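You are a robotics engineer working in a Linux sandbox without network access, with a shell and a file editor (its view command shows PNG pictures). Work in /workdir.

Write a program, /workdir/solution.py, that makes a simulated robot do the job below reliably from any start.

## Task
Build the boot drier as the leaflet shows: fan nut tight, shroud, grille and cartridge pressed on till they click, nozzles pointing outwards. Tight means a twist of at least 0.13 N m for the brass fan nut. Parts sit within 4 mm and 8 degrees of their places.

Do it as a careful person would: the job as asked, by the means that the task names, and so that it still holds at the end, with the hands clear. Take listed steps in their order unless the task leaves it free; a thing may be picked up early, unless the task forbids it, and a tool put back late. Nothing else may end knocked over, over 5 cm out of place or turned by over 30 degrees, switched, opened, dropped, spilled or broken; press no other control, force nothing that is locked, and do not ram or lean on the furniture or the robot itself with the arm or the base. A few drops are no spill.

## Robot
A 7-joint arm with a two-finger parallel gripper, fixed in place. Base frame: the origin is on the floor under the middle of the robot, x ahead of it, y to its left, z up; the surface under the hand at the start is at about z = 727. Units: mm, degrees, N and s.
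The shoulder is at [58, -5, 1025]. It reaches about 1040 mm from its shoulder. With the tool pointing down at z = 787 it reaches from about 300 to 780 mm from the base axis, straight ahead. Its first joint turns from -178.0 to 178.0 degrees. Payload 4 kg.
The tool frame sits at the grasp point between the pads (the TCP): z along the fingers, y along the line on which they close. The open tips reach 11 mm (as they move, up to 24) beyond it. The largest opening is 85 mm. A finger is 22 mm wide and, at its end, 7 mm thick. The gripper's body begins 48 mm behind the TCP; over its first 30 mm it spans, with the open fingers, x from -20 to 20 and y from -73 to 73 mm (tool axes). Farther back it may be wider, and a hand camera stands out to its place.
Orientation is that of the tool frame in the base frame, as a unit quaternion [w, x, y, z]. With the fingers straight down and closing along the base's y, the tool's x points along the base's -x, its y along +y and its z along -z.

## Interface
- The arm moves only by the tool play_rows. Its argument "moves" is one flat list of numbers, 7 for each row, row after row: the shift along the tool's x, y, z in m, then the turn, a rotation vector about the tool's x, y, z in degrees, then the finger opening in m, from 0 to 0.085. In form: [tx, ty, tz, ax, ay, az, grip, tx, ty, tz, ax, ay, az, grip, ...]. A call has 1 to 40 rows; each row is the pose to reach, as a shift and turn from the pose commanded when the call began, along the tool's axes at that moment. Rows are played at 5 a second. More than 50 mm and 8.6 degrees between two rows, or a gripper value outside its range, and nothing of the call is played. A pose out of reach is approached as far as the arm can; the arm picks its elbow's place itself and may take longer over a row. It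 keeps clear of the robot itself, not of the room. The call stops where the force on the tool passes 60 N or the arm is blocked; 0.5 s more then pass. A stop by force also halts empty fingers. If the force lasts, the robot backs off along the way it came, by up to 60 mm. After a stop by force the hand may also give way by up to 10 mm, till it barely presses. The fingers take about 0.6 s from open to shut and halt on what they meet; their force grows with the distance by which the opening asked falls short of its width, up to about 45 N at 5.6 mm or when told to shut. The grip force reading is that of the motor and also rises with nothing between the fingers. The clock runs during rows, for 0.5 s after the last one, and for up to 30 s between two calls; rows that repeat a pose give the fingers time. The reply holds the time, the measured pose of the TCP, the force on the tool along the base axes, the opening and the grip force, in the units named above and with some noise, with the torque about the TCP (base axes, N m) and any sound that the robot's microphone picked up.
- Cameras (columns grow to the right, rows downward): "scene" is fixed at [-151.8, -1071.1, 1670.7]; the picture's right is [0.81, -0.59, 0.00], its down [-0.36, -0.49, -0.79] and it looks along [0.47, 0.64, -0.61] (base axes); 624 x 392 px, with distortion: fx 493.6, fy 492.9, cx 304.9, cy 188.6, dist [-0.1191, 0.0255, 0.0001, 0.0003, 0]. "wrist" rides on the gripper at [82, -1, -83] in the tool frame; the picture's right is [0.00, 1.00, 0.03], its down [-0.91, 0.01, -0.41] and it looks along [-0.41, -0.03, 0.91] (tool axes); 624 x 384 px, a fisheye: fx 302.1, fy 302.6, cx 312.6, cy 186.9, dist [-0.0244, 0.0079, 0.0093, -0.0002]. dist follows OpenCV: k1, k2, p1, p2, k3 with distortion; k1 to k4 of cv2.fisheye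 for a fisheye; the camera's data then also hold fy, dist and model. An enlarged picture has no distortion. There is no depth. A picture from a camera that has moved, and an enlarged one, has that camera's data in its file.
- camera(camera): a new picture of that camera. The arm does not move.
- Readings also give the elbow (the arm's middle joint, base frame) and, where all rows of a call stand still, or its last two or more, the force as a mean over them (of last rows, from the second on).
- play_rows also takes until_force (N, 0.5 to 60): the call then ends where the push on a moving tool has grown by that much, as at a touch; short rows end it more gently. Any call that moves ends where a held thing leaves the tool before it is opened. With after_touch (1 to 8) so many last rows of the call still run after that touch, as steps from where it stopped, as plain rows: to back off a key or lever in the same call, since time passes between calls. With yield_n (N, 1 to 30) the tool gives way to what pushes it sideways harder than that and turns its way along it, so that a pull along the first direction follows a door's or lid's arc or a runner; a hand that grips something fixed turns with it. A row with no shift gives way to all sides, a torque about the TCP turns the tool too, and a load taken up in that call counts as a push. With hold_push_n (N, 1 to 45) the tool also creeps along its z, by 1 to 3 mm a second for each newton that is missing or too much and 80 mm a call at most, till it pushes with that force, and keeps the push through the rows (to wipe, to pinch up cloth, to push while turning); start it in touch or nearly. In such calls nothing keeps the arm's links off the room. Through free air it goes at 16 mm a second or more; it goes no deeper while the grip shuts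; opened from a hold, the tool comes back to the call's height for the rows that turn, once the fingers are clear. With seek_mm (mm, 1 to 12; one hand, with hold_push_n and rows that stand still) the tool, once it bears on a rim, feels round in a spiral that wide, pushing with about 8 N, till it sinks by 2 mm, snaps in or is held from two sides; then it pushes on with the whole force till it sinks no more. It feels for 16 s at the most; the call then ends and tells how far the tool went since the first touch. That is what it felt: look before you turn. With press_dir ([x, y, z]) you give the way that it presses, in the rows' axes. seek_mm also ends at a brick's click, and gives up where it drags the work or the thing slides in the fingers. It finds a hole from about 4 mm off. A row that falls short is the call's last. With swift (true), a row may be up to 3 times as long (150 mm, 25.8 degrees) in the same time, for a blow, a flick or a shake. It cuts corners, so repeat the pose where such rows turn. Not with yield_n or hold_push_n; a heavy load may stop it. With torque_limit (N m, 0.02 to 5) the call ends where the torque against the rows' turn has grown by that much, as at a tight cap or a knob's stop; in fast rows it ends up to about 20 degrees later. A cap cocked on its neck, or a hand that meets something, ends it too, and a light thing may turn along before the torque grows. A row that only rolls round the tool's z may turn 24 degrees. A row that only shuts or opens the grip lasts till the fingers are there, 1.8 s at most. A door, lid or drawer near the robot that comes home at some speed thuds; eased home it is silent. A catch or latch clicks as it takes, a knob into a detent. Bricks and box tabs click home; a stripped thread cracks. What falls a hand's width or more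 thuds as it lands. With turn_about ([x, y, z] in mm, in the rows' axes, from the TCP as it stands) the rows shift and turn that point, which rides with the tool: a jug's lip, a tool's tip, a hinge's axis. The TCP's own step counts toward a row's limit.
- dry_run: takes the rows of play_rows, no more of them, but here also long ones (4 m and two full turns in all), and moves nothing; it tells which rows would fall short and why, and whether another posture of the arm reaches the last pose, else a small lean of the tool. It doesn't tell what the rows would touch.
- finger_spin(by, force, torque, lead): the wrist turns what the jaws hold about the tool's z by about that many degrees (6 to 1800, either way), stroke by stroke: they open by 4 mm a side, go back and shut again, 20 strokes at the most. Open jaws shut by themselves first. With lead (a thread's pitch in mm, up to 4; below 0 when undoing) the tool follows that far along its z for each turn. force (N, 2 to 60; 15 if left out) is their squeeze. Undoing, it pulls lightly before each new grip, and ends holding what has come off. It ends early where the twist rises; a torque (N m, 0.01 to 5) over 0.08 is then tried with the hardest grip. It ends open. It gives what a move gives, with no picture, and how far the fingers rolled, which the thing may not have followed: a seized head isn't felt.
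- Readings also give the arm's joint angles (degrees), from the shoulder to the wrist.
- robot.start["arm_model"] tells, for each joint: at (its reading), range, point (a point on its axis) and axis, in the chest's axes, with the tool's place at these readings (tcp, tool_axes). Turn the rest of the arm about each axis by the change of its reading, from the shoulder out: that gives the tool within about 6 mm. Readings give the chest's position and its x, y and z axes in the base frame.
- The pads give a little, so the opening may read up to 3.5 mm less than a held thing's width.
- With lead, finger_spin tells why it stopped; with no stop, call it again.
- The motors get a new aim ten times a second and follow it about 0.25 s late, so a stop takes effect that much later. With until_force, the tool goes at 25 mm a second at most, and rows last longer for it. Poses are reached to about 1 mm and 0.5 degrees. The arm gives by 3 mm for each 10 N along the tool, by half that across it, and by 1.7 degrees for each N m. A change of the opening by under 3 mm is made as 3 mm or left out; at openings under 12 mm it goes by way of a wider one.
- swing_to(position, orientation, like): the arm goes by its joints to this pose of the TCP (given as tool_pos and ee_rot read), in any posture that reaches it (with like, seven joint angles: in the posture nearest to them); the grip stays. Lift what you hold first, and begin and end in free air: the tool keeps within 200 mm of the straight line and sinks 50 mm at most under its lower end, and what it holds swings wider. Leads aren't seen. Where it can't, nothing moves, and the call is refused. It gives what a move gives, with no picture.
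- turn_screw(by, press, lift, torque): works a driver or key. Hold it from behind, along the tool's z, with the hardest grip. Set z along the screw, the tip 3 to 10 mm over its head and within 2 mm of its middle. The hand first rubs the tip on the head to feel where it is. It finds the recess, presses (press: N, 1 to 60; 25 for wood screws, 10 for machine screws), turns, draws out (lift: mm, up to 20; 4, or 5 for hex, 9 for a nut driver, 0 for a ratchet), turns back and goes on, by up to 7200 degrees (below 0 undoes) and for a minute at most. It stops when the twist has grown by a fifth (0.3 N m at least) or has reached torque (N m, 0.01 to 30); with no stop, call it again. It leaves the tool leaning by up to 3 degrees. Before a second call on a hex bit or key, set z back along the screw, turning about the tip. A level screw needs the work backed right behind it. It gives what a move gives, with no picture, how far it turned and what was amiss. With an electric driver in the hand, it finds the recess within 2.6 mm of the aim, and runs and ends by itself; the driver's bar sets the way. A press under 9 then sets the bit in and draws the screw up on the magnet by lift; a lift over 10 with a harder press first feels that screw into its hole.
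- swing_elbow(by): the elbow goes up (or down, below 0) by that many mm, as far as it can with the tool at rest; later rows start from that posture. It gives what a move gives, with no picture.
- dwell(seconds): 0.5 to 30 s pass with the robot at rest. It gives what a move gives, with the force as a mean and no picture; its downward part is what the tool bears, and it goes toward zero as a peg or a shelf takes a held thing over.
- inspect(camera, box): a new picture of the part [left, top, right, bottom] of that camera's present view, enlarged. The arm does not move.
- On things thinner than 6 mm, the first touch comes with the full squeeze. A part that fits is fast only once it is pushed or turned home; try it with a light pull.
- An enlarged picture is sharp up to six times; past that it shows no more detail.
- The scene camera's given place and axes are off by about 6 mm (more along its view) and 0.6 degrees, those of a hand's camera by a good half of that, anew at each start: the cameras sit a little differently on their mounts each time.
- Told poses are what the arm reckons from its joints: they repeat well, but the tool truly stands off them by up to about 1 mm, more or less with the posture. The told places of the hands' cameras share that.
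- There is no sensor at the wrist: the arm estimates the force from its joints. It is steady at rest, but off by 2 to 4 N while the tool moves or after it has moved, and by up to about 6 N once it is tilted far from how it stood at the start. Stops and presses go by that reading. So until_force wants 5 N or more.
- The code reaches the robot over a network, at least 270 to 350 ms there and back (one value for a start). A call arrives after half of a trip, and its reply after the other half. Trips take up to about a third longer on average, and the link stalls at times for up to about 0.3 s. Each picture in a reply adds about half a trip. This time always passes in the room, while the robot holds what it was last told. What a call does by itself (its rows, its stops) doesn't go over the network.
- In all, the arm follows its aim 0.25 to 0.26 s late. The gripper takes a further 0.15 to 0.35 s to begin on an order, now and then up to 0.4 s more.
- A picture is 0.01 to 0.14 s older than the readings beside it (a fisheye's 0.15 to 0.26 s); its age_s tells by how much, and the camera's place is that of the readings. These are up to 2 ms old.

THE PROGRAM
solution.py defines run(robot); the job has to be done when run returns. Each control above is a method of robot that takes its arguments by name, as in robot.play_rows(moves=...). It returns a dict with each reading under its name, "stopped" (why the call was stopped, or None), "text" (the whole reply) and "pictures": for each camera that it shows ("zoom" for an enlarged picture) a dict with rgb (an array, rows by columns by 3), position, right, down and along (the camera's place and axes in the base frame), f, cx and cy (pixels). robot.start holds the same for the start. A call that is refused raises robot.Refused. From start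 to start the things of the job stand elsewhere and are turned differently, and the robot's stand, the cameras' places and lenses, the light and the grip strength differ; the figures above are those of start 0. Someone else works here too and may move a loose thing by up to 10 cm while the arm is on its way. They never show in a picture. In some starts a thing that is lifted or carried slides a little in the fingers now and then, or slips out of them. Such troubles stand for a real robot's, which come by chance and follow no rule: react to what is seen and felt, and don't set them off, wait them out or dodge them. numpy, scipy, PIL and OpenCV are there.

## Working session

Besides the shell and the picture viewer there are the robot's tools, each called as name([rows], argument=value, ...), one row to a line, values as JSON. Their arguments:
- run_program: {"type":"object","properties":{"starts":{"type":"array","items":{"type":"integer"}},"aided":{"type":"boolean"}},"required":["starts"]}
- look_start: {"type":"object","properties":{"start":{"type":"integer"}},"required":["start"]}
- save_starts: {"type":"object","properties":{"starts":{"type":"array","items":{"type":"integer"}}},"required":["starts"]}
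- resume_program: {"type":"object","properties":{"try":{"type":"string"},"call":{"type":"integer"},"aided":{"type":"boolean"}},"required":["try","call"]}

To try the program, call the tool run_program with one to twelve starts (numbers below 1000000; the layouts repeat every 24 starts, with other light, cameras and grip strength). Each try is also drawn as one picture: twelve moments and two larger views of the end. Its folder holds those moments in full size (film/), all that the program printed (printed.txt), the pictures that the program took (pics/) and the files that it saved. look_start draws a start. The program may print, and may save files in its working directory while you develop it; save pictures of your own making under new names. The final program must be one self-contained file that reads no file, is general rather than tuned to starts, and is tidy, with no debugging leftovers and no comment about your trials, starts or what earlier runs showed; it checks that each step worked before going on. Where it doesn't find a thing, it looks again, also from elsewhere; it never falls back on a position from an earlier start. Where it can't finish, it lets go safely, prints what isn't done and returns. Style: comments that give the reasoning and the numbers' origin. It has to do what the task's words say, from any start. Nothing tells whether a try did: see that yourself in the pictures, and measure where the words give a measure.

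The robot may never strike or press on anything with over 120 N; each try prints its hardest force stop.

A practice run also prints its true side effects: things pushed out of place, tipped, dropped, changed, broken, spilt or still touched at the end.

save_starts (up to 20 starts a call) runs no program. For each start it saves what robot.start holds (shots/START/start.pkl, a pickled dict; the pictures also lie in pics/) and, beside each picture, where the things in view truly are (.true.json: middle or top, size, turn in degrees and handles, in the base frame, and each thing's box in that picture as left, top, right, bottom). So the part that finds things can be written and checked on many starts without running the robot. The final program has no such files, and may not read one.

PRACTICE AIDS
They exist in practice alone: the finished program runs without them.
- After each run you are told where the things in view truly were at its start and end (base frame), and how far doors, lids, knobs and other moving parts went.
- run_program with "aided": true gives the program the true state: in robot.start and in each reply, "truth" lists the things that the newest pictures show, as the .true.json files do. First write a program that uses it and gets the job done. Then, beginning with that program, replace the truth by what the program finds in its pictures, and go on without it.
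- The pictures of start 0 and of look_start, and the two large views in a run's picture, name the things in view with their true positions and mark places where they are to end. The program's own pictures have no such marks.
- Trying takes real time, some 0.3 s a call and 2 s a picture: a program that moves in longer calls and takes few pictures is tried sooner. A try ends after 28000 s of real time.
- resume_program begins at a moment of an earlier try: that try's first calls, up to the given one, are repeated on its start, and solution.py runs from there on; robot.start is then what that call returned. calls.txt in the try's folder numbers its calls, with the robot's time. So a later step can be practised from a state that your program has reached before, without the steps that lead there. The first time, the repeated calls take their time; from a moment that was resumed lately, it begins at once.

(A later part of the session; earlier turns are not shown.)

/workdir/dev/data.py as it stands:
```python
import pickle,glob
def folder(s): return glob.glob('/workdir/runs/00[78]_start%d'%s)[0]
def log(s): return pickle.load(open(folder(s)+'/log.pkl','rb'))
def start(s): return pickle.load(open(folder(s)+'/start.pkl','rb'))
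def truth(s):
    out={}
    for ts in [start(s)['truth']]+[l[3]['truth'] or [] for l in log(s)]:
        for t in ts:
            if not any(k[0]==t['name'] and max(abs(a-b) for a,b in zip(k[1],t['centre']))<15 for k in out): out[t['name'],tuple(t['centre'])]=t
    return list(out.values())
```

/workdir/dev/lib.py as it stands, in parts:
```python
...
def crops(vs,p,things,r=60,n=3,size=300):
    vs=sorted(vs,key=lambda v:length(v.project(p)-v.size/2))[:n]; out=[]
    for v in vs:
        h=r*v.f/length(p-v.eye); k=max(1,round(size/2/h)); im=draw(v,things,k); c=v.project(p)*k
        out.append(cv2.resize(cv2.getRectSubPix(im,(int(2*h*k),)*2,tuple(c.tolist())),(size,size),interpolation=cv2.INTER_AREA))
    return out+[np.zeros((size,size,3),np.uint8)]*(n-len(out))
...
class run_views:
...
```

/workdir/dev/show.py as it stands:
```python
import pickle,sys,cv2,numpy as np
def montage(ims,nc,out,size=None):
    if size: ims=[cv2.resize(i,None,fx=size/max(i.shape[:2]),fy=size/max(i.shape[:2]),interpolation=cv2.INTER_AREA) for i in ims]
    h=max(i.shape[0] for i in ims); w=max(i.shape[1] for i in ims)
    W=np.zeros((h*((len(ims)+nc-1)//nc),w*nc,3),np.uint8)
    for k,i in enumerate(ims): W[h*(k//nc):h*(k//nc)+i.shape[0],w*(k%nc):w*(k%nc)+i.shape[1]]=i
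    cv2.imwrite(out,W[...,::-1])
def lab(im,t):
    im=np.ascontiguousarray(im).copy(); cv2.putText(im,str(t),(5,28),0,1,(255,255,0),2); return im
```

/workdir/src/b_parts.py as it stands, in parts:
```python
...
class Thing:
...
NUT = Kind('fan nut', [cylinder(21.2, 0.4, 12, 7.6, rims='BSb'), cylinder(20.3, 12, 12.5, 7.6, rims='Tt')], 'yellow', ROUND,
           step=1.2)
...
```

```bash
cd /workdir && awk '{n=substr($1,2)+0} n>=640 || f {f=1; print}' runs/027_start133/out.txt | grep -v built | head -90 | cut -c1-180
```

```text
#641 1385s/1969 061_pick v92 0.7 [-0.32  0.24 -0.01] 0.08
#649 1401s/1989 held 0.71 0.71 [-0.31 -0.52  0.71] [-0.24  0.44  0.07]
#649 1401s/1989 062_seat v93 0.67 [-1.07  0.81  0.  ] [ 0.    0.   -0.05]
#653 1406s/1995 held 0.76 0.76 [0.03 0.17 0.53] [-0.02 -0.21  0.18]
#653 1406s/1995 063_seat v94 0.66 [ 0.1  -0.1   0.01] [-0.    0.    0.06]
#655 1411s/2004 off [ 0.16  0.03 -0.34] []
#660 1418s/2014 064_done v95 0.73 [ 0.38  0.5  -0.01] [ 0.07 -0.13 -0.15]
#660 1418s/2014 plan short duct 2.05 32 29.8 30.23 54 54 long duct
#666 1430s/2022 065_pick v96 0.61 [-0.5  -0.94 -0.  ] 0.28
#675 1451s/2049 held 0.31 0.52 [-23.94  -0.23   6.13] [  0.21 -14.71  -0.28]
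#675 1451s/2049 066_seat v97 0.35 [-3.04 -0.04 -0.01] [ 0.07 -0.62  0.1 ]
#678 1457s/2057 held 0.57 0.57 [ 0.01 -0.1   0.12] [ 0.01  0.01 -0.1 ]
#678 1457s/2057 067_seat v98 0.13 [0.29 0.21 0.01] [0.09 0.42 0.16]
Trouble: the long duct is not where it was seen
#684 1475s/2077 held 0.46 0.46 [ 0.11 -0.15  0.53] [-0.04  0.33  0.02]
#684 1475s/2077 068_seat v99 0.74 [-0.67  0.23  0.04] [-0.01 -0.   -0.06]
#688 1481s/2084 held 0.51 0.51 [0.74 0.24 0.95] [0.08 1.27 0.14]
#688 1481s/2084 069_seat v100 0.71 [-0.36 -0.15  0.04] [-0.01 -0.   -0.05]
Trouble: the short duct did not go in
#699 1528s/2181 held 0.49 0.6 [5.46 2.73 7.17] [-2.28  7.17 -1.8 ]
#699 1528s/2181 070_seat v101 0.47 [ 0.4   0.51 -0.03] [ 0.01 -0.    0.24]
#716 1564s/2212 base 0.58 [ 0.89  0.67 -0.  ] [ 0.19 -0.07  0.06]
#726 1585s/2229 update 3 base 0.75 mat 0.70 sho 0.63 noz 0.60 MISSING ['short duct']
#737 1609s/2245 update 3 base 0.75 mat 0.70 sho 0.63 noz 0.59 noz 0.62 MISSING []
#751 1637s/2263 update 3 base 0.75 mat 0.70 sho 0.63 noz 0.59 noz 0.60 sho 0.58 MISSING []
#751 1637s/2263 plan short duct 2.05 32 29.93 30.38 54 54 long duct
#757 1648s/2270 071_pick v114 0.64 [-0.44 -0.68 -0.  ] 0.56
#766 1668s/2296 held 0.61 0.61 [ 0.66 -1.11  0.52] [-0.21  0.61  0.21]
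#766 1668s/2296 072_seat v115 0.24 [ 3.58 -1.16  0.  ] [ 0.24  0.79 -0.5 ]
Trouble: the long duct is not where it was seen
#770 1680s/2313 held 0.58 0.58 [-0.07 -0.03  0.34] [-0.06  0.03  0.14]
#770 1680s/2313 073_seat v116 0.61 [-0.42 -0.02  0.05] [-0.01 -0.   -0.18]
#774 1686s/2322 held 0.57 0.57 [-0.17  0.07 -0.  ] [-0.03 -0.01  0.15]
#774 1686s/2322 074_seat v117 0.72 [-0.15 -0.03  0.03] [-0.01 -0.   -0.04]
#776 1692s/2333 off [-0.01 -1.1  -0.53] []
#781 1699s/2342 075_done v118 0.55 [ 0.08  0.3  -0.  ] [-0.07 -0.08  0.29]
#792 1721s/2357 base 0.56 [0.06 0.01 0.05] [0.03 0.   0.  ]
#802 1742s/2371 update 3 base 0.75 mat 0.70 sho 0.63 noz 0.59 noz 0.60 sho 0.58 MISSING []
#813 1764s/2388 update 3 base 0.75 mat 0.70 noz 0.60 noz 0.63 noz 0.61 sho 0.54 MISSING []
#813 1764s/2388 plan short duct 2.05 32 29.37 30.36 54 54 long duct
#817 1773s/2393 076_pick v128 0.58 [-0.7   0.34 -0.  ] 0.47
#825 1791s/2419 held 0.47 0.47 [-1.8  -0.68  0.88] [-0.05 -0.45 -0.12]
#825 1791s/2419 077_seat v129 0.17 [ 2.46 -0.42  0.  ] [ 0.25  0.86 -0.29]
Trouble: the long duct is not where it was seen
#829 1803s/2436 held 0.48 0.48 [-0.58  0.29  0.48] [-0.05 -0.02  0.09]
#829 1803s/2436 078_seat v130 0.59 [ 0.25 -0.05  0.04] [-0.01 -0.    0.06]
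#833 1809s/2446 held 0.51 0.51 [0.14 0.1  0.41] [-0.06  0.12  0.08]
#833 1809s/2446 079_seat v131 0.72 [-0.19 -0.13  0.04] [-0.01 -0.   -0.04]
#837 1824s/2482 off [2.08 0.1  0.39] []
#841 1830s/2488 080_done v132 0.61 [-0.67  0.04 -0.  ] [ 0.06  0.05 -0.19]
#853 1853s/2505 base 0.57 [ 0.19 -0.14 -0.02] [-0.1  -0.03  0.03]
#863 1874s/2521 update 3 base 0.75 mat 0.70 noz 0.60 noz 0.63 noz 0.61 sho 0.54 MISSING []
#874 1897s/2538 update 3 base 0.75 mat 0.70 noz 0.55 noz 0.64 noz 0.60 sho 0.62 sho 0.54 MISSING []
#874 1897s/2538 plan short duct 2.06 32 30.4 30.52 54 54 long duct
#880 1914s/2547 081_pick v142 0.62 [ 0.13  0.83 -0.  ] 0.29
#888 1932s/2572 held 0.48 0.48 [-0.49 -0.38  1.48] [-0.11  0.36 -0.08]
#888 1932s/2572 082_seat v143 0.3 [ 2.91 -0.44  0.01] [0.02 0.49 0.15]
#892 1938s/2581 held 0.6 0.6 [-0.79 -0.24  0.98] [0.05 0.12 0.09]
#892 1938s/2581 083_seat v144 0.16 [-0.76 -0.73  0.  ] [ 0.25 -0.23  0.02]
#894 1945s/2594 off [-0.53 -1.   -0.82] []
#899 1951s/2604 084_done v145 0.63 [ 4.   0.6 -0. ] [-0.17 -0.31  1.  ]
#899 1951s/2604 plan short duct 2.08 32 29.73 30.05 54 54 long duct
#903 1956s/2608 085_pick v146 0.61 [ 0.09 -0.22 -0.  ] 0.13
Trouble: the short duct has slipped out of the fingers
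#918 1984s/2637 base 0.52 [ 0.24 -0.72 -0.07] [-0.29 -0.1   0.03]
#928 2005s/2654 update 3 base 0.75 mat 0.70 noz 0.55 noz 0.64 noz 0.60 sho 0.62 sho 0.65 MISSING []
#928 2005s/2664 noplan short duct
#942 2046s/2688 update 3 base 0.75 mat 0.70 noz 0.55 noz 0.64 noz 0.60 sho 0.57 sho 0.38 MISSING []
#953 2068s/2701 update 3 base 0.75 mat 0.70 noz 0.55 noz 0.64 noz 0.60 sho 0.57 sho 0.56 MISSING []
#953 2068s/2712 noplan short duct
Trouble: no short duct was found that the hand can take
#953 2068s/2720 noplan short duct
#967 2112s/2746 update 3 base 0.75 mat 0.70 noz 0.55 noz 0.64 noz 0.60 sho 0.60 sho 0.38 MISSING []
#978 2135s/2761 update 3 base 0.75 mat 0.70 noz 0.55 noz 0.64 noz 0.60 sho 0.60 sho 0.61 MISSING []
#978 2135s/2769 noplan short duct
Trouble: no short duct was found that the hand can take
#978 2135s/2778 noplan short duct
#991 2178s/2803 update 3 base 0.75 mat 0.70 noz 0.55 noz 0.64 noz 0.60 sho 0.57 sho 0.38 MISSING []
#1002 2200s/2820 update 3 base 0.75 mat 0.70 noz 0.55 noz 0.64 noz 0.60 sho 0.57 sho 0.52 MISSING []
#1002 2200s/2828 noplan short duct
Trouble: no short duct was found that the hand can take
#1002 2200s/2837 noplan short duct
#1016 2247s/2863 update 3 base 0.75 mat 0.70 noz 0.55 noz 0.64 noz 0.60 sho 0.38 sho 0.56 MISSING []
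#1027 2270s/2877 update 3 base 0.75 mat 0.70 noz 0.55 noz 0.64 noz 0.60 sho 0.55 sho 0.56 MISSING []
#1027 2270s/2887 noplan short duct
Trouble: no short duct was found that the hand can take
#1027 2270s/2895 noplan short duct
#1038 2306s/2917 update 3 base 0.75 mat 0.70 noz 0.55 noz 0.64 noz 0.60 sho 0.38 sho 0.54 MISSING []
#1050 2335s/2935 update 3 base 0.75 mat 0.70 noz 0.55 noz 0.64 noz 0.60 sho 0.61 sho 0.54 MISSING []
#1050 2335s/2944 noplan short duct
```

```bash
cd /workdir/runs/027_start123 && python -c "
import cv2,glob,numpy as np
fs=[glob.glob('d%03d*'%i)[0] for i in range(5,17)]
ims=[cv2.resize(cv2.imread(f),(400,400)) for f in fs]
cv2.imwrite('/tmp/m.png',np.vstack([np.hstack(ims[i:i+4]) for i in (0,4,8)]))
"; awk '$1>=127 && $1<=205' moves.txt | grep -v -E "dwell|swing" | cut -c1-230; cat ../../dev/lib.py
```

```text
127 300.6 play_rows {} 1 [ 0.  0.  0.  0.  0.  0. 44.] -> [742.2, 9.6, 871.8] F [-0.3, -0.1, -1.4] T [-0.08, 0.04, -0.21] 44.3 q [  -0.   60.    1.   40.   -4.   78. -117.] {}
133 310.7 play_rows {} 1 [ 0.4  -0.4   2.83  0.11 -0.17 -0.26 44.  ] -> [550.2, 40.8, 810.4] F [-0.6, 0.3, 0.3] T [-0.06, 0.02, -0.01] 44.3 q [ 17.  36.   1. 111.  44.  26. -98.] {}
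134 313.7 play_rows {'until_force': 10} 11 [ 0.   -0.   52.25  0.    0.    0.   44.  ] -> [565.4, 28.0, 761.7] F [1.0, 0.0, 0.1] T [-0.06, 0.15, 0.06] 44.3 q [  18.   44.    6.  110.   47.   19. -100.] {}
135 315.6 play_rows {} 1 [0. 0. 0. 0. 0. 0. 0.] -> [565.3, 28.0, 761.8] F [1.1, -0.1, 0.2] T [-0.03, 0.16, 0.06] 21.7 q [  18.   44.    6.  110.   47.   19. -101.] {}
136 318.7 play_rows {'until_force': 30} 11 [ 20.91  -0.99 -50.77   0.     0.     0.     0.  ] -> [566.0, 27.8, 817.1] F [-0.6, -0.7, 0.3] T [0.18, 0.01, -0.1] 21.7 q [ 14.  37.   0. 109.  42.  28. -93.] {}
145 339.8 play_rows {} 1 [-2.13  0.23  2.37  0.04  1.07  0.03  0.  ] -> [732.7, -2.2, 906.4] F [0.0, 1.2, 1.3] T [-0.32, 0.11, -0.1] 21.7 q [-16.  45.  -2.  79. -48.  47.  93.] {}
146 342.4 play_rows {'until_force': 10} 9 [-27.01   0.5   32.81   0.     0.     0.     0.  ] -> [732.1, -1.6, 863.8] F [-0.5, 0.1, 0.1] T [-0.15, 0.05, 0.0] 21.7 q [-18.  49.  -4.  81. -50.  42.  98.] {}
149 346.4 play_rows {} 1 [ 3.05  0.06 -1.93  0.44 -3.29  0.32  0.  ] -> [733.7, -1.4, 867.7] F [-0.6, -0.8, 0.4] T [-0.2, 0.08, -0.1] 21.7 q [-14.  49.  -1.  78. -46.  46.  92.] {}
150 348.3 play_rows {'until_force': 8} 5 [-6.79  0.25  9.28  0.    0.    0.    0.  ] -> [733.2, -1.3, 855.8] F [-0.4, -0.5, 1.3] T [-0.09, 0.04, 0.07] 21.7 q [-15.  50.  -1.  78. -47.  44.  93.] {}
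151 349.7 play_rows {} 1 [ 0.  0.  0.  0.  0.  0. 44.] -> [733.1, -1.4, 855.7] F [-0.5, -0.5, 0.5] T [-0.11, 0.05, 0.07] 44.3 q [-15.  50.  -1.  78. -47.  44.  93.] {}
152 352.8 play_rows {'until_force': 30} 11 [ -2.12  -0.45 -54.61   0.     0.     0.    44.  ] -> [710.3, -26.6, 898.6] F [-0.6, 0.0, 0.1] T [-0.02, 0.06, -0.22] 44.3 q [-18.  44.  -1.  80. -45.  48.  92.] {}
155 356.6 play_rows {} 1 [ 0.  0.  0.  0.  0.  0. 85.] -> [710.4, -26.2, 898.2] F [-0.5, 0.1, 0.0] T [-0.02, 0.07, -0.22] 85.2 q [-18.  44.  -1.  80. -45.  48.  92.] {}
176 399.3 play_rows {} 1 [ 0.  0.  0.  0. -0.  0. 44.] -> [623.5, -129.5, 1025.3] F [-0.3, 0.5, 1.2] T [-0.25, 0.18, -0.2] 44.3 q [-33.  35.  -1.  75. -41.  73.  39.] {}
181 406.4 play_rows {} 1 [ 0.18  0.34  2.91  0.11  0.07 -0.33 44.  ] -> [847.0, -22.9, 794.5] F [-1.2, -0.3, 0.5] T [-0.1, -0.03, -0.07] 44.3 q [ -6.  62.  -2.  57. -12.  34.  29.] {}
182 409.5 play_rows {'until_force': 10} 11 [ 0.    0.   52.25  0.    0.    0.   44.  ] -> [871.3, -16.3, 748.6] F [-0.1, -0.6, 1.1] T [-0.05, 0.15, 0.24] 44.3 q [ -5.  70.  -1.  49. -12.  35.  28.] {}
183 411.4 play_rows {} 1 [0. 0. 0. 0. 0. 0. 0.] -> [871.2, -16.4, 749.0] F [-0.1, -0.6, 0.8] T [-0.05, 0.09, 0.2] 21.1 q [ -5.  70.  -1.  49. -12.  35.  28.] {}
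184 414.5 play_rows {'until_force': 30} 11 [ 25.96   1.56 -48.32   0.     0.     0.     0.  ] -> [871.1, -17.0, 804.4] F [-1.0, 1.5, -0.2] T [-0.22, -0.04, -0.33] 21.1 q [ -4.  65.  -1.  48. -11.  40.  27.] {}
193 433.2 play_rows {} 1 [-1.6   0.11  2.26  0.05  0.09  0.04  0.  ] -> [738.3, 22.8, 906.0] F [1.2, -1.6, 0.1] T [0.3, 0.14, -0.02] 21.1 q [  19.   58.    2.   50.   37.   76. -101.] {}
194 435.8 play_rows {'until_force': 10} 9 [-25.91   0.11  33.69   0.     0.     0.     0.  ] -> [738.1, 22.0, 863.3] F [1.2, 0.0, 1.1] T [0.25, 0.09, 0.09] 21.1 q [  19.   61.    3.   52.   37.   72. -104.] {}
197 439.8 play_rows {} 1 [-0.86 -0.05  1.57  0.04  0.05 -0.01  0.  ] -> [738.1, 22.2, 861.1] F [0.4, 0.1, 1.0] T [0.23, 0.02, 0.18] 21.1 q [  19.   61.    3.   52.   37.   72. -104.] {}
198 441.6 play_rows {'until_force': 8} 5 [-7.02  0.03  9.11  0.    0.    0.    0.  ] -> [738.7, 22.5, 855.2] F [-1.1, 0.0, 6.7] T [0.18, 0.19, 0.07] 21.1 q [  19.   61.    4.   52.   37.   71. -105.] {}
199 442.6 play_rows {} 1 [ 3.02 -0.68 -4.   -0.19  0.23  0.2   0.  ] -> [738.7, 22.6, 855.2] F [1.2, -0.1, 0.5] T [0.21, 0.16, 0.07] 21.1 q [  19.   61.    4.   53.   37.   71. -105.] {}
200 444.1 play_rows {} 1 [ 0.  0.  0.  0.  0.  0. 44.] -> [738.7, 22.6, 855.2] F [1.1, 0.0, -0.1] T [0.19, 0.15, 0.07] 44.3 q [  19.   61.    4.   53.   37.   71. -105.] {}
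201 447.2 play_rows {'until_force': 30} 11 [  0.35   0.09 -53.96   0.     0.     0.    44.  ] -> [729.3, 54.3, 898.1] F [1.5, -1.1, 0.4] T [0.31, 0.2, -0.17] 44.3 q [  22.   59.    4.   50.   36.   77. -104.] {}
204 451.1 play_rows {} 1 [ 0.  0.  0.  0.  0.  0. 85.] -> [729.2, 54.1, 897.8] F [1.3, -1.3, 0.5] T [0.33, 0.18, -0.16] 85.2 q [  22.   59.    4.   50.   36.   77. -104.] {}
import sys,glob,time,pickle
sys.path.insert(0,'/workdir/dev')
for _f in sorted(glob.glob('/workdir/src/*.py')): exec(compile(open(_f).read(),_f,'exec'))
from show import montage,lab
import data
np.set_printoptions(precision=2,suppress=True,linewidth=170)
def draw(v,things,k=2,occl=True):
    im=cv2.resize(v.rgb,None,fx=k,fy=k,interpolation=cv2.INTER_CUBIC)
    for t in things:
        p,_=v.contour(t.kind.shape,t.pose,[o for o in things if o is not t] if occl else ())
        for u in v.project(p): cv2.circle(im,tuple(np.round((u*k+(k-1)/2)*8).astype(int).tolist()),7,(255,0,0) if t.kind.colour!='orange' else (0,0,255),-1,cv2.LINE_AA,3)
    return im
def old_views(s):
    L=data.log(s); vs=[View(l[3],np.eye(4),np.ones(3),Thing(hand(85),l[1])) for l in L]
    px=np.vstack([v.image[::8,::8].reshape(-1,3) for v in vs[:5]]); px=px[(px.max(1)<240)&(px.min(1)>25)]
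    w=np.median(px/px.mean(1,keepdims=True),0)
    for v in vs: v.white=w
    return vs
NAMES={'base':'boot drier base','drip dish':'grey drip dish','long duct':'long white duct','short duct':'short yellow duct','nozzle':'orange nozzle','fan rotor':'black fan rotor'}
def desc(kind,T): return '%s yaw %.1f tilt %.1f'%(apply(T,kind.shape.middle).round(1),np.degrees(np.arctan2(T[1,0],T[0,0])),angle_between(T[:3,2],UP))
def new_views(s):
    d='/workdir/runs/011_start%d/'%s; L=pickle.load(open(d+'log.pkl','rb')); vs={}
    for l in L: vs.setdefault(l[0],[]).append(View(l[2],np.eye(4),np.ones(3),Thing(hand(85),l[1])))
    px=np.vstack([v.image[::8,::8].reshape(-1,3) for v in vs['first']]); px=px[(px.max(1)<240)&(px.min(1)>25)]
    w=np.median(px/px.mean(1,keepdims=True),0); B,M=pickle.load(open(d+'first.pkl','rb')); A=sum(vs.values(),[])
    for v in A: v.white=w
    b=Thing(BASE,B); err,sc=calibrate(b,vs['cal'],np.eye(4))
    for v in A: v.frame=v.told@err
    M,ms=fit(MAT,M,vs['survey'],[b],(15,10,6,3,2),doubt(10,(.05,.05,10)))
    return vs,Scene(Thing(MAT,M),b),pickle.load(open(d+'truth.pkl','rb')),(err,sc,ms)
KINDS={k.name:k for k in (MAT,BASE,ROTOR,NUT,SHROUD,FILTER,CARTRIDGE,GRILLE,DISH,LONG,SHORT,NOZZLE)}
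def crops(vs,p,things,r=60,n=3,size=300):
    vs=sorted(vs,key=lambda v:length(v.project(p)-v.size/2))[:n]; out=[]
    for v in vs:
        h=r*v.f/length(p-v.eye); k=max(1,round(size/2/h)); im=draw(v,things,k); c=v.project(p)*k
        out.append(cv2.resize(cv2.getRectSubPix(im,(int(2*h*k),)*2,tuple(c.tolist())),(size,size),interpolation=cv2.INTER_AREA))
    return out+[np.zeros((size,size,3),np.uint8)]*(n-len(out))
def load_scene(f):
    L,S=pickle.load(open(f,'rb')); T=[Thing(KINDS[n],p,.7) for n,p in L]; sc=Scene(*T[:2]); sc.parts=T[2:]; sc.strangers=S; return sc
def topdown(sc,vs,k=2.5):
    X,Y=np.meshgrid(np.arange(1250,0,-k),np.arange(900,-900,-k),indexing='ij'); P=np.stack([X,Y,0*X+sc.level],-1); im=np.zeros(X.shape+(3,),np.uint8); best=np.full(X.shape,312.)
    for v in vs:
        at=v.project(P); d=np.abs(at-312).max(-1); m=d<best; im[m]=sample(v.rgb,at)[m]; best[m]=d[m]
    for z,c in ((0,(255,0,0)),(4,(255,255,0)),(8,(0,255,255))):
        F=ndimage.map_coordinates(sc.strangers[...,z],[X/15,(Y+900)/15],order=1,mode='nearest')<0
        im[F&~ndimage.binary_erosion(F,iterations=1)]=c
    return im
class run_views:
    def __init__(s,d): 
        f=open(glob.glob('/workdir/runs/*%s'%d)[-1]+'/views.pkl','rb'); s.Z=[]; s.c={}
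        while f.peek(1): z=pickle.load(f); s.Z+=z if isinstance(z,list) else [z]
    def __len__(s): return len(s.Z)
    def __getitem__(s,i):
        if isinstance(i,slice): return [s[k] for k in range(len(s))[i]]
        if i not in s.c:
            z=s.Z[i]; T=z['told']; v=View(dict(rgb=cv2.imdecode(z['jpg'],1),position=T[:3,3],right=T[:3,0],down=T[:3,1],along=T[:3,2],f=z['f'],cx=z['centre'][0]+.5,cy=z['centre'][1]+.5),np.eye(4),z['white'],Thing(hand(round(z['opening'])),z['tool']))
            v.frame=z['frame']; v.things=[Thing(KINDS[n],p,c) for n,p,c,b in z['things']]; v.z=z
            for t,x in zip(v.things,z['things']): t.built_in=x[3]
            if len(s.c)>40: s.c.pop(next(iter(s.c)))
            s.c[i]=v
        return s.c[i]
def load_state(f):
    z=pickle.load(open(f,'rb')); T=[Thing(KINDS[n],p,s) for n,p,s,b in z['things']]
    for t,x in zip(T,z['things']): t.built_in=x[3]
    sc=Scene(*T[:2]); sc.parts=T[2:]; sc.strangers=z['strangers'].astype(float); return sc
def seats_of(sc):
    seats=leaflet(sc.base)
    for s in seats:
        if s.support is None: break
        c=[p for p in sc.parts if p.kind is s.kind and p.built_in and gap(p.pose,s.goals[0])[0]<10]
        if c: s.part=c[0]
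    return seats
```

View /tmp/m.png

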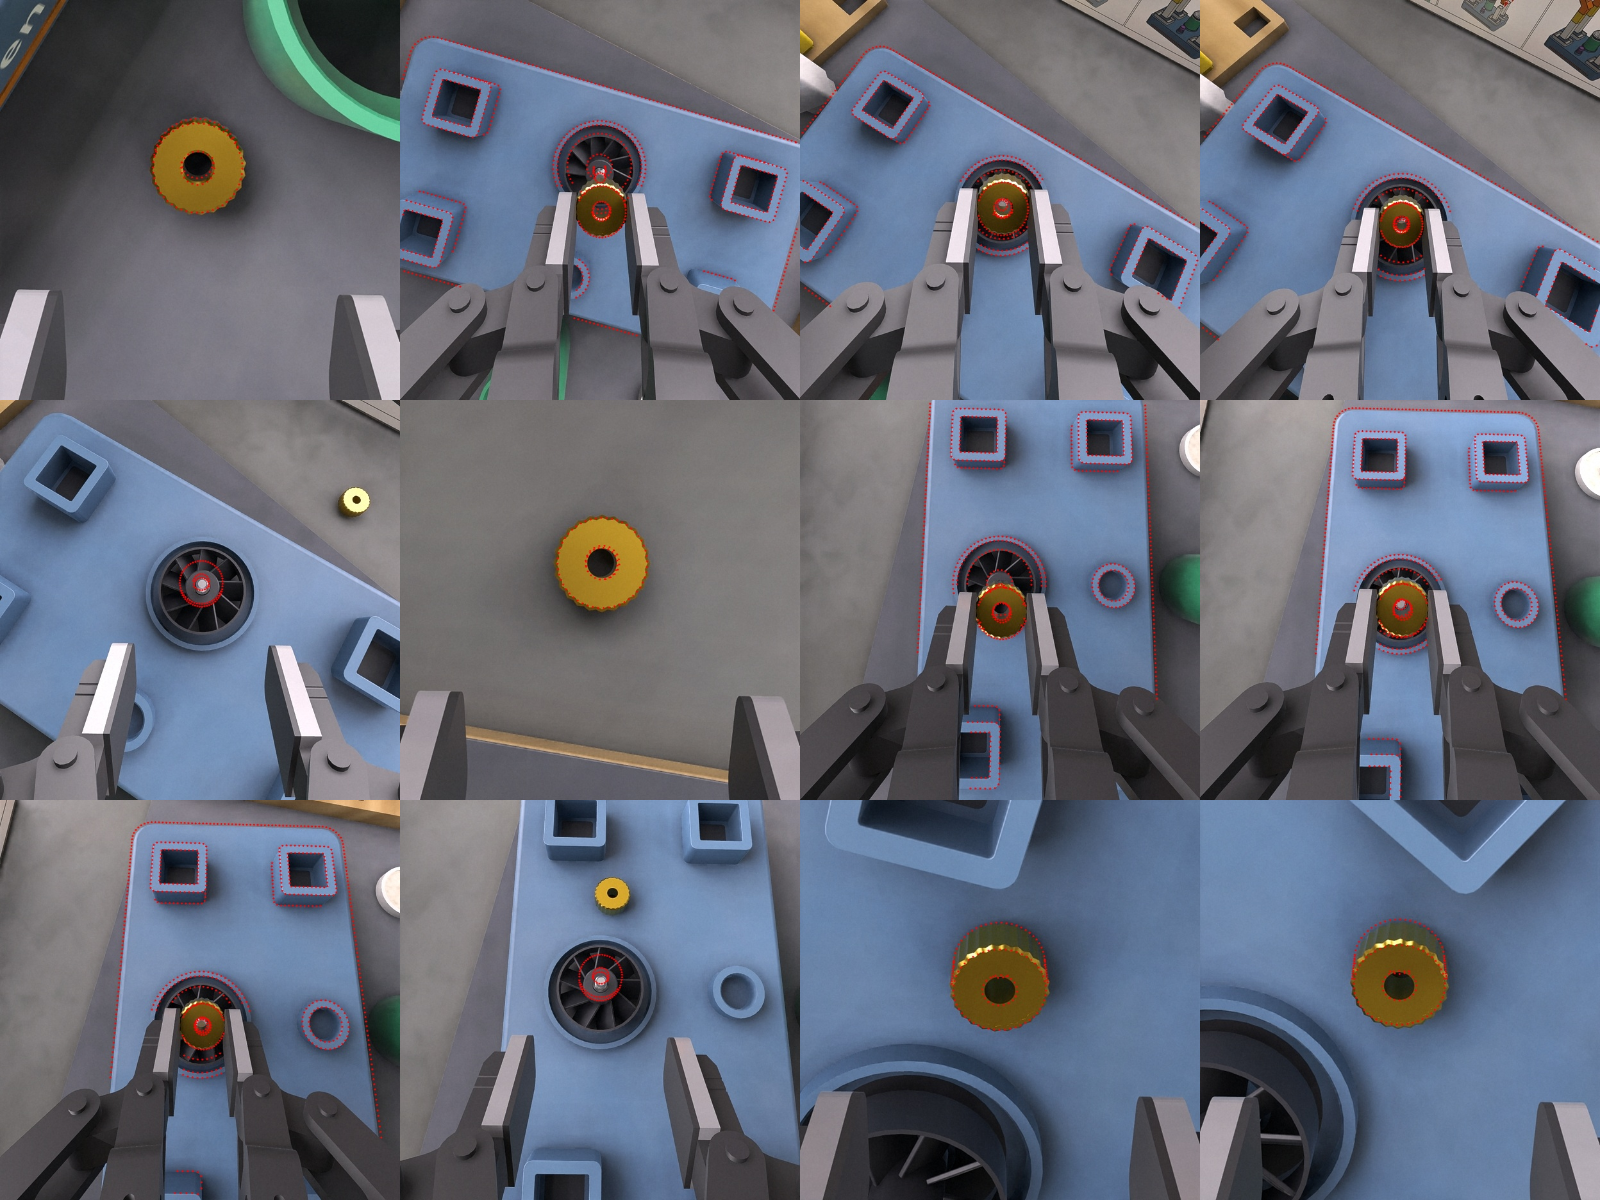

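```bash
cd /workdir/dev && cat held.py; cat ../src/c_vision.py | sed -n 1,270p
```

```text
import sys,glob,re,numpy as np
for d in sorted(glob.glob('/workdir/runs/%s*'%sys.argv[1])):
    plan='';n=0;first=False
    for l in open(d+'/out.txt'):
        if ' plan ' in l: plan=l.split(' plan ')[1].strip(); n+=1; first=True
        if ' held ' in l and l[0]=='#':
            a,b=[np.array(x.split(),float) for x in re.findall(r'\[([^\]]*)\]',l)]
            if np.abs(a).max()>2.5 or np.abs(b).max()>3: print(d[-3:],l.split()[0],first,plan,'|',l.split(' held ')[1].strip())
            first=False
    print(d[-3:],n)


# ---------------------------------------------------------------------------
# Vision. A thing is found by matching its outline, as seen from all sides,
# against the edges of a picture. It is measured by moving its model until the
# model's edges lie on those of all pictures that show it.
# ---------------------------------------------------------------------------

# Hue range (degrees) and least saturation of the coloured things, once the table is made grey.
COLOURS = {'orange': (10, 50, 0.30), 'yellow': (30, 70, 0.25), 'wood': (15, 60, 0.15), 'green': (100, 170, 0.25),
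           'blue': (175, 230, 0.15), 'purple': (250, 320, 0.20)}
BINS = 8  # directions of an edge
TILE = 16  # a search covers so many cells each way at a time


def ramp(value, zero, one):
    return np.clip((value - zero) / (one - zero), 0, 1)


def sample(image, at):
    at = at.astype(np.float32)
    return cv2.remap(image, at[..., 0], at[..., 1], cv2.INTER_LINEAR, borderMode=cv2.BORDER_REPLICATE)


class View:
    """An enlarged picture of the hand camera, which is free of distortion, and the hand that is in it."""

    def __init__(self, picture, mount_error, white, gripper):
        u, _, vt = np.linalg.svd(np.c_[picture['right'], picture['down'], picture['along']])
        self.told = pose(u @ vt, picture['position'])
        self.frame = self.told @ mount_error
        # The told centre counts from the picture's corner, OpenCV from the middle of the first pixel.
        self.f, self.centre = picture['f'], np.array([picture['cx'], picture['cy']]) - 0.5
        self.rgb, self.white, self.gripper = np.asarray(picture['rgb']), white, gripper
        self.size = np.array(self.rgb.shape[1::-1])
        self.image = cv2.GaussianBlur(self.rgb.astype(np.float32), (0, 0), 0.8)
        self.grain = np.percentile(np.linalg.norm(self.image[::3, 2:] - self.image[::3, :-2], axis=2), 40) + 0.5
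        self.colours = {}

    @property
    def eye(self):
        return self.frame[:3, 3]

    def project(self, points):
        p = apply(inverse(self.frame), points)
        return p[..., :2] / np.maximum(p[..., 2:], 1) * self.f + self.centre

    def rays(self, pixels):
        return unit(np.c_[(pixels - self.centre) / self.f, np.ones(len(pixels))] @ self.frame[:3, :3].T)

    def covers(self, point, radius):
        """Whether a part of this ball is in the picture."""
        distance = length(point - self.eye)
        return distance < 2 * radius or np.all(np.abs(self.project(point) - self.size / 2) < self.size / 2 + radius * self.f / distance)

    def shows(self, points, others=()):
        """Which points are in the picture and behind neither the hand nor one of the other things."""
        at = self.project(points)
        seen = np.all((at > 3) & (at < self.size - 4), 1)
        sight = unit(points - self.eye)
        for other in (self.gripper, *others):
            way = other.middle - self.eye
            near = seen & (way @ way - (sight @ way) ** 2 < other.kind.shape.radius ** 2)
            if near.any():
                into = inverse(other.pose)
                depth = -0.7 if other is self.gripper else 1.0
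                seen[near] = ~other.kind.marks.hides(apply(into, points[near]), apply(into, self.eye), depth)
        return seen

    def inset(self, shape, where, pixels):
        """How far pixels lie inside a shape's silhouette."""
        inset = np.full(len(pixels), -np.inf)
        for corners in shape.hulls:
            hull = cv2.convexHull(self.project(apply(where, corners)).astype(np.float32))[:, 0].astype(float)
            sides = np.roll(hull, -1, 0) - hull
            real = length(sides) > 0.05
            inward = unit(sides[real, ::-1] * (-1, 1))
            inset = np.maximum(inset, np.min(pixels @ inward.T - np.sum(hull[real] * inward, 1), 1, initial=np.inf))
        return inset

    def silhouettes(self, things):
        """A mask of these things and the fingers."""
        mask = np.zeros(self.size[::-1], np.uint8)
        shown = [(t.kind.shape, t.pose) for t in things if self.covers(t.middle, t.kind.shape.radius)]
        for shape, where in (*shown, (self.gripper.kind.marks, self.gripper.pose)):
            for corners in shape.hulls:
                hull = np.clip(self.project(apply(where, corners)), -3e4, 3e4).astype(np.int32)
                cv2.fillConvexPoly(mask, cv2.convexHull(hull), 1)
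        return mask

    def likeness(self, colour):
        """How well each pixel suits a colour, from 0 to 1."""
        if colour not in self.colours:
            hue, saturation, value = cv2.split(cv2.cvtColor((self.image / self.white + 8).astype(np.float32),
                                                            cv2.COLOR_RGB2HSV))
            if colour in COLOURS:
                low, high, least = COLOURS[colour]
                suits = ramp(np.minimum(hue - low, high - hue), -8, 0) * ramp(saturation, least / 2, least)
                # Where the colour's strongest channel is burnt out, hue and saturation say nothing against it.
                # The camera's gain can put that ceiling well below 255.
                channel = self.image[..., round((low + high) / 240) % 3]
                suits = np.maximum(suits, 0.9 * ramp(channel / max(np.percentile(channel[::3, ::3], 99.8), 200), 0.93, 0.97))
            else:
                suits = ramp(saturation, 0.45, 0.3) if colour else np.ones_like(value)
            self.colours = dict([*self.colours.items(), (colour, suits)][-2:])  # more would fill the memory
        return self.colours[colour]

    def edgels(self):
        """Pixel, unit gradient and strength of each point on an edge of the picture."""
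        dx, dy = (cv2.Sobel(self.image, cv2.CV_32F, *order) for order in ((1, 0), (0, 1)))
        y, x = np.nonzero(cv2.Canny(dx.astype(np.int16), dy.astype(np.int16), 8 * self.grain, 16 * self.grain,
                                    L2gradient=True))
        dx, dy = dx[y, x], dy[y, x]
        angle = np.arctan2(2 * np.sum(dx * dy, 1), np.sum(dx * dx - dy * dy, 1)) / 2
        step = np.sqrt(np.sum(dx * dx + dy * dy, 1)) / 4
        return np.c_[x, y].astype(float), np.c_[np.cos(angle), np.sin(angle)], self.strength(step)

    def strength(self, step):
        """The weight, from 0 to 1, of a step in colour across two pixels."""
        return step ** 2 / (step ** 2 + (3 * self.grain) ** 2)

    def contour(self, shape, where, others):
        p, t = shape.contour(apply(inverse(where), self.eye))
        p, t = apply(where, p), t @ where[:3, :3].T
        # Points that fall together in the picture count once.
        apart = np.unique(np.round(self.project(p) / 2) @ (1, 1e5), return_index=True)[1]
        seen = apart[self.shows(p[apart], others)]
        return p[seen], t[seen]

    def edges_beside(self, shape, where, others, colour, reach):
        """For each visible edge point of a model: the way across, and where the picture has edges along that way."""
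        p, t = self.contour(shape, where, others)
        if len(p) < 6:
            return None
        across = unit(np.cross(t, p - self.eye))
        at = self.project(p)
        per_mm, along = self.project(p + across) - at, 2 * unit(self.project(p + t) - at)[:, None]
        pixel = 1 / np.median(length(per_mm))
        last = max(int(reach / pixel), 3) + 2
        offsets = np.arange(-last, last + 1) * pixel
        line = at[:, None] + per_mm[:, None] * offsets[:, None]
        before, here, after = (sample(self.image, line + side * along) for side in (-1, 0, 1))
        mean = (before + here + after) / 3
        step = length(mean[:, 2:] - mean[:, :-2])
        a, b, c = step[:, :-2], step[:, 1:-1], step[:, 2:]
        askew = length(after - before)[:, 2:-2]
        weights = ((b > a) & (b >= c)) * self.strength(b) * ramp(askew / (b + self.grain), 1.1, 0.6)
        # An edge has the thing's colour on one side; that of the silhouette has it inside, and seldom outside too.
        inset, beside = self.inset(shape, where, np.r_[at, at + unit(per_mm)]).reshape(2, -1)
        outer = inset < 0.1
        suits = sample(self.likeness(colour), line)
        inside, outside = np.where((beside > inset)[:, None], (suits[:, 4:], suits[:, :-4]), (suits[:, :-4], suits[:, 4:]))
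        weights *= 0.15 + 0.85 * np.where(outer[:, None], inside * (1 - 0.3 * outside * (colour in COLOURS)),
                                          np.maximum(inside, outside))
        offsets = offsets[2:-2] + pixel * np.clip((c - a) / np.maximum(2 * (2 * b - a - c), 1e-6), -1, 1)
        # Of several edges the boldest draws most.
        pulls = weights * np.sqrt(b / np.max(b * (weights > 0.2) + self.grain, 1, keepdims=True))
        best = np.argsort(-pulls * (1 - 0.5 * np.abs(offsets) / (last * pixel)), 1)[:, :6]
        # An edge just inside the silhouette can't be told from it.
        clear = outer | (inset > 2.5)
        return [v[clear] for v in (p, across, outer, np.full(len(p), pixel), np.tile(self.frame, (len(p), 1, 1)),
                                   *(np.take_along_axis(v, best, 1) for v in (offsets, weights, pulls)))]


class Match:
    """The visible edge points of a model at one pose, each with the picture's edges beside it (offsets in mm)."""

    def __init__(self, kind, where, views, others, reach, shape=None):
        self.pivot = apply(where, kind.shape.middle)
        parts = [[np.zeros((0, *size)) for size in ((3,), (3,), (), (), (4, 4), (6,), (6,), (6,))]]
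        for view in views:
            if view.covers(self.pivot, 0.7 * kind.shape.radius):
                parts.append(view.edges_beside(shape or kind.shape, where, others, kind.colour, reach))
        self.gather(filter(None, parts))

    def gather(self, parts):
        self.columns = [np.concatenate(column) for column in zip(*parts)]
        self.points, self.across, self.outer, self.pixel, self.frames, self.offsets, self.weights, self.pulls = self.columns
        # How each point moves across its edge as the thing shifts (mm) and turns (degrees) about its middle.
        self.slopes = np.c_[self.across, np.radians(np.cross(self.points - self.pivot, self.across))]

    def joined(self, others):
        """This match and some others, as if all were of one thing."""
        whole = copy.copy(self)
        whole.gather(match.columns for match in (self, *others))
        return whole

    def agreement(self, moved=0.0, blur=0.3):
        """For each point: how well it lies on an edge."""
        width = np.hypot(blur, 0.8 * self.pixel)[:, None]
        return np.max(self.weights * np.exp(-0.5 * ((self.offsets - np.reshape(moved, (-1, 1))) / width) ** 2), 1)

    def score(self, moved=0.0, blur=0.3):
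        """The share of the model's edges that the pictures show. Inner ones are often faint and count half."""
        counts = 0.5 + 0.5 * self.outer
        return counts @ self.agreement(moved, blur) / (counts.sum() + 8)

    def evidence(self):
        """Grows with each point on an edge and falls with each that finds none: this compares rival poses."""
        return np.sum(self.agreement() - 0.2 - 0.15 * self.outer)

    def solve(self, slopes, blurs, trust, drift):
        """The change that brings the points onto edges, drawn ever more narrowly to the nearest ones.

        `trust` is the information matrix of what was known before, `drift` the change made since.
        """
        change = np.zeros(slopes.shape[1])
        for blur in blurs:
            width = np.hypot(blur, 0.5 * self.pixel)
            pull = self.pulls * np.exp(-0.5 * ((self.offsets - (slopes @ change)[:, None]) / width[:, None]) ** 2)
            total = pull.sum(1) + 1e-9
            # Neighbours on one edge err alike, so about four of them make one measurement.
            weight = total / (total + 0.3) / width ** 2 / 4
            change = np.linalg.solve(slopes.T @ (slopes * weight[:, None]) + trust,
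                                     slopes.T @ (weight * np.sum(pull * self.offsets, 1) / total) - trust @ drift)
        return change


def moved(where, pivot, change):
    where = shift(*change[:3]) @ turn_about(pivot, change[3:6]) @ where
    return shift(*where[:3, 3]) @ turn(*rotation_vector(where))  # built anew, so that rounding errors don't pile up


def doubt(shifts, turns, axes=np.eye(3), lever=(0, 0, 0)):
    """The information matrix for these standard deviations along and about some axes, at a lever from the middle."""
    there = np.eye(6)
    there[:3, 3:] = np.radians(np.cross(np.eye(3), lever)).T
    scaled = np.kron(np.eye(2), axes.T) @ there / np.r_[np.broadcast_to(shifts, 3), np.broadcast_to(turns, 3)][:, None]
    return scaled.T @ scaled


LEVEL = doubt(10, (0.05, 0.05, 10))  # for what lies flat


def fit(kind, where, views, others=(), reaches=(6, 3, 1.5), trust=doubt(10, 15), shape=None, riders=()):
    """Moves a model onto the edges within each reach in turn. Gives its pose and its score.

    `riders` are pairs of a kind and a pose on the model: things that move with it, and whose edges count too.
    """
    drift, score = np.zeros(6), 0.0
    for reach in reaches:
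        group = [Thing(rider, where @ offset) for rider, offset in riders]
        match = Match(kind, where, views, [*others, *group], reach, shape).joined(
            Match(thing.kind, thing.pose, views, [Thing(kind, where), *others, *set(group) - {thing}], reach) for thing in group)
        change = match.solve(match.slopes, reach * np.array([0.5, 0.5, 0.4, 0.3, 0.25, 0.2, 0.15]), trust, drift)
        where, drift, score = moved(where, match.pivot, change), drift + change, match.score(match.slopes @ change)
    return where, score


def best_fit(kind, starts, *details):
    return max((fit(kind, start, *details) for start in starts), key=lambda found: found[1])


def calibrate(scene, views, error):
    """Finds how the camera truly sits on its mount: only then do views from far and near agree on the mat and the base."""
    things, drift = (scene.mat, scene.base), np.zeros(18)
    trust = linalg.block_diag(LEVEL, doubt(20, 5), doubt((4, 4, 6), 0.5))
    for reach in (12, 10, 8, 6, 4, 3, 3, 2, 1.5):
        matches = [Match(t.kind, t.pose, views, scene.things(t), reach, t.kind.shape if reach > 6 else t.kind.marks) for t in things]
        both = matches[0].joined(matches[1:])
        lever = np.radians(np.cross(both.points - both.frames[:, :3, 3], both.across))
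        mount = np.hstack([-np.einsum('nij,ni->nj', both.frames[:, :3, :3], v) for v in (both.across, lever)])
        slopes = np.c_[linalg.block_diag(*(match.slopes for match in matches)), mount]
        change = both.solve(slopes, reach * np.array([0.5, 0.5, 0.4, 0.3, 0.25, 0.2]), trust, drift)
        for thing, match, own in zip(things, matches, change.reshape(3, 6)):
            thing.pose, thing.score = moved(thing.pose, match.pivot, own), match.score()
        error, drift = error @ shift(*change[12:15]) @ turn(*change[15:]), drift + change
        for view in views:
            view.frame = view.told @ error
```

```bash
cd /workdir/dev && cat > /tmp/t.py <<'EOF'
from lib import *
R=run_views('027_start123'); ims=[[],[]]
for i,j in ((34,34),(35,34),(36,34),(45,45),(47,45)):
    v=R[i]; k,ih=R[j].z['load']; T=Thing(NUT,v.z['tool']@ih)
    ims[0]+=crops([v],T.middle,[],20,1,320); ims[1]+=crops([v],T.middle,[T],20,1,320)
cv2.imwrite('/tmp/m.png',np.vstack([np.hstack(r) for r in ims])[...,::-1])
EOF
PYTHONPATH=. python /tmp/t.py
```

```text
Traceback (most recent call last):
  File "/tmp/t.py", line 1, in <module>
    from lib import *
  File "/workdir/dev/lib.py", line 3, in <module>
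    for _f in sorted(glob.glob('/workdir/src/*.py')): exec(compile(open(_f).read(),_f,'exec'))
                                                      ~~~~^^^^^^^^^^^^^^^^^^^^^^^^^^^^^^^^^^^^
  File "/workdir/src/a_geometry.py", line 6, in <module>
    import cv2
ModuleNotFoundError: No module named 'cv2'
```

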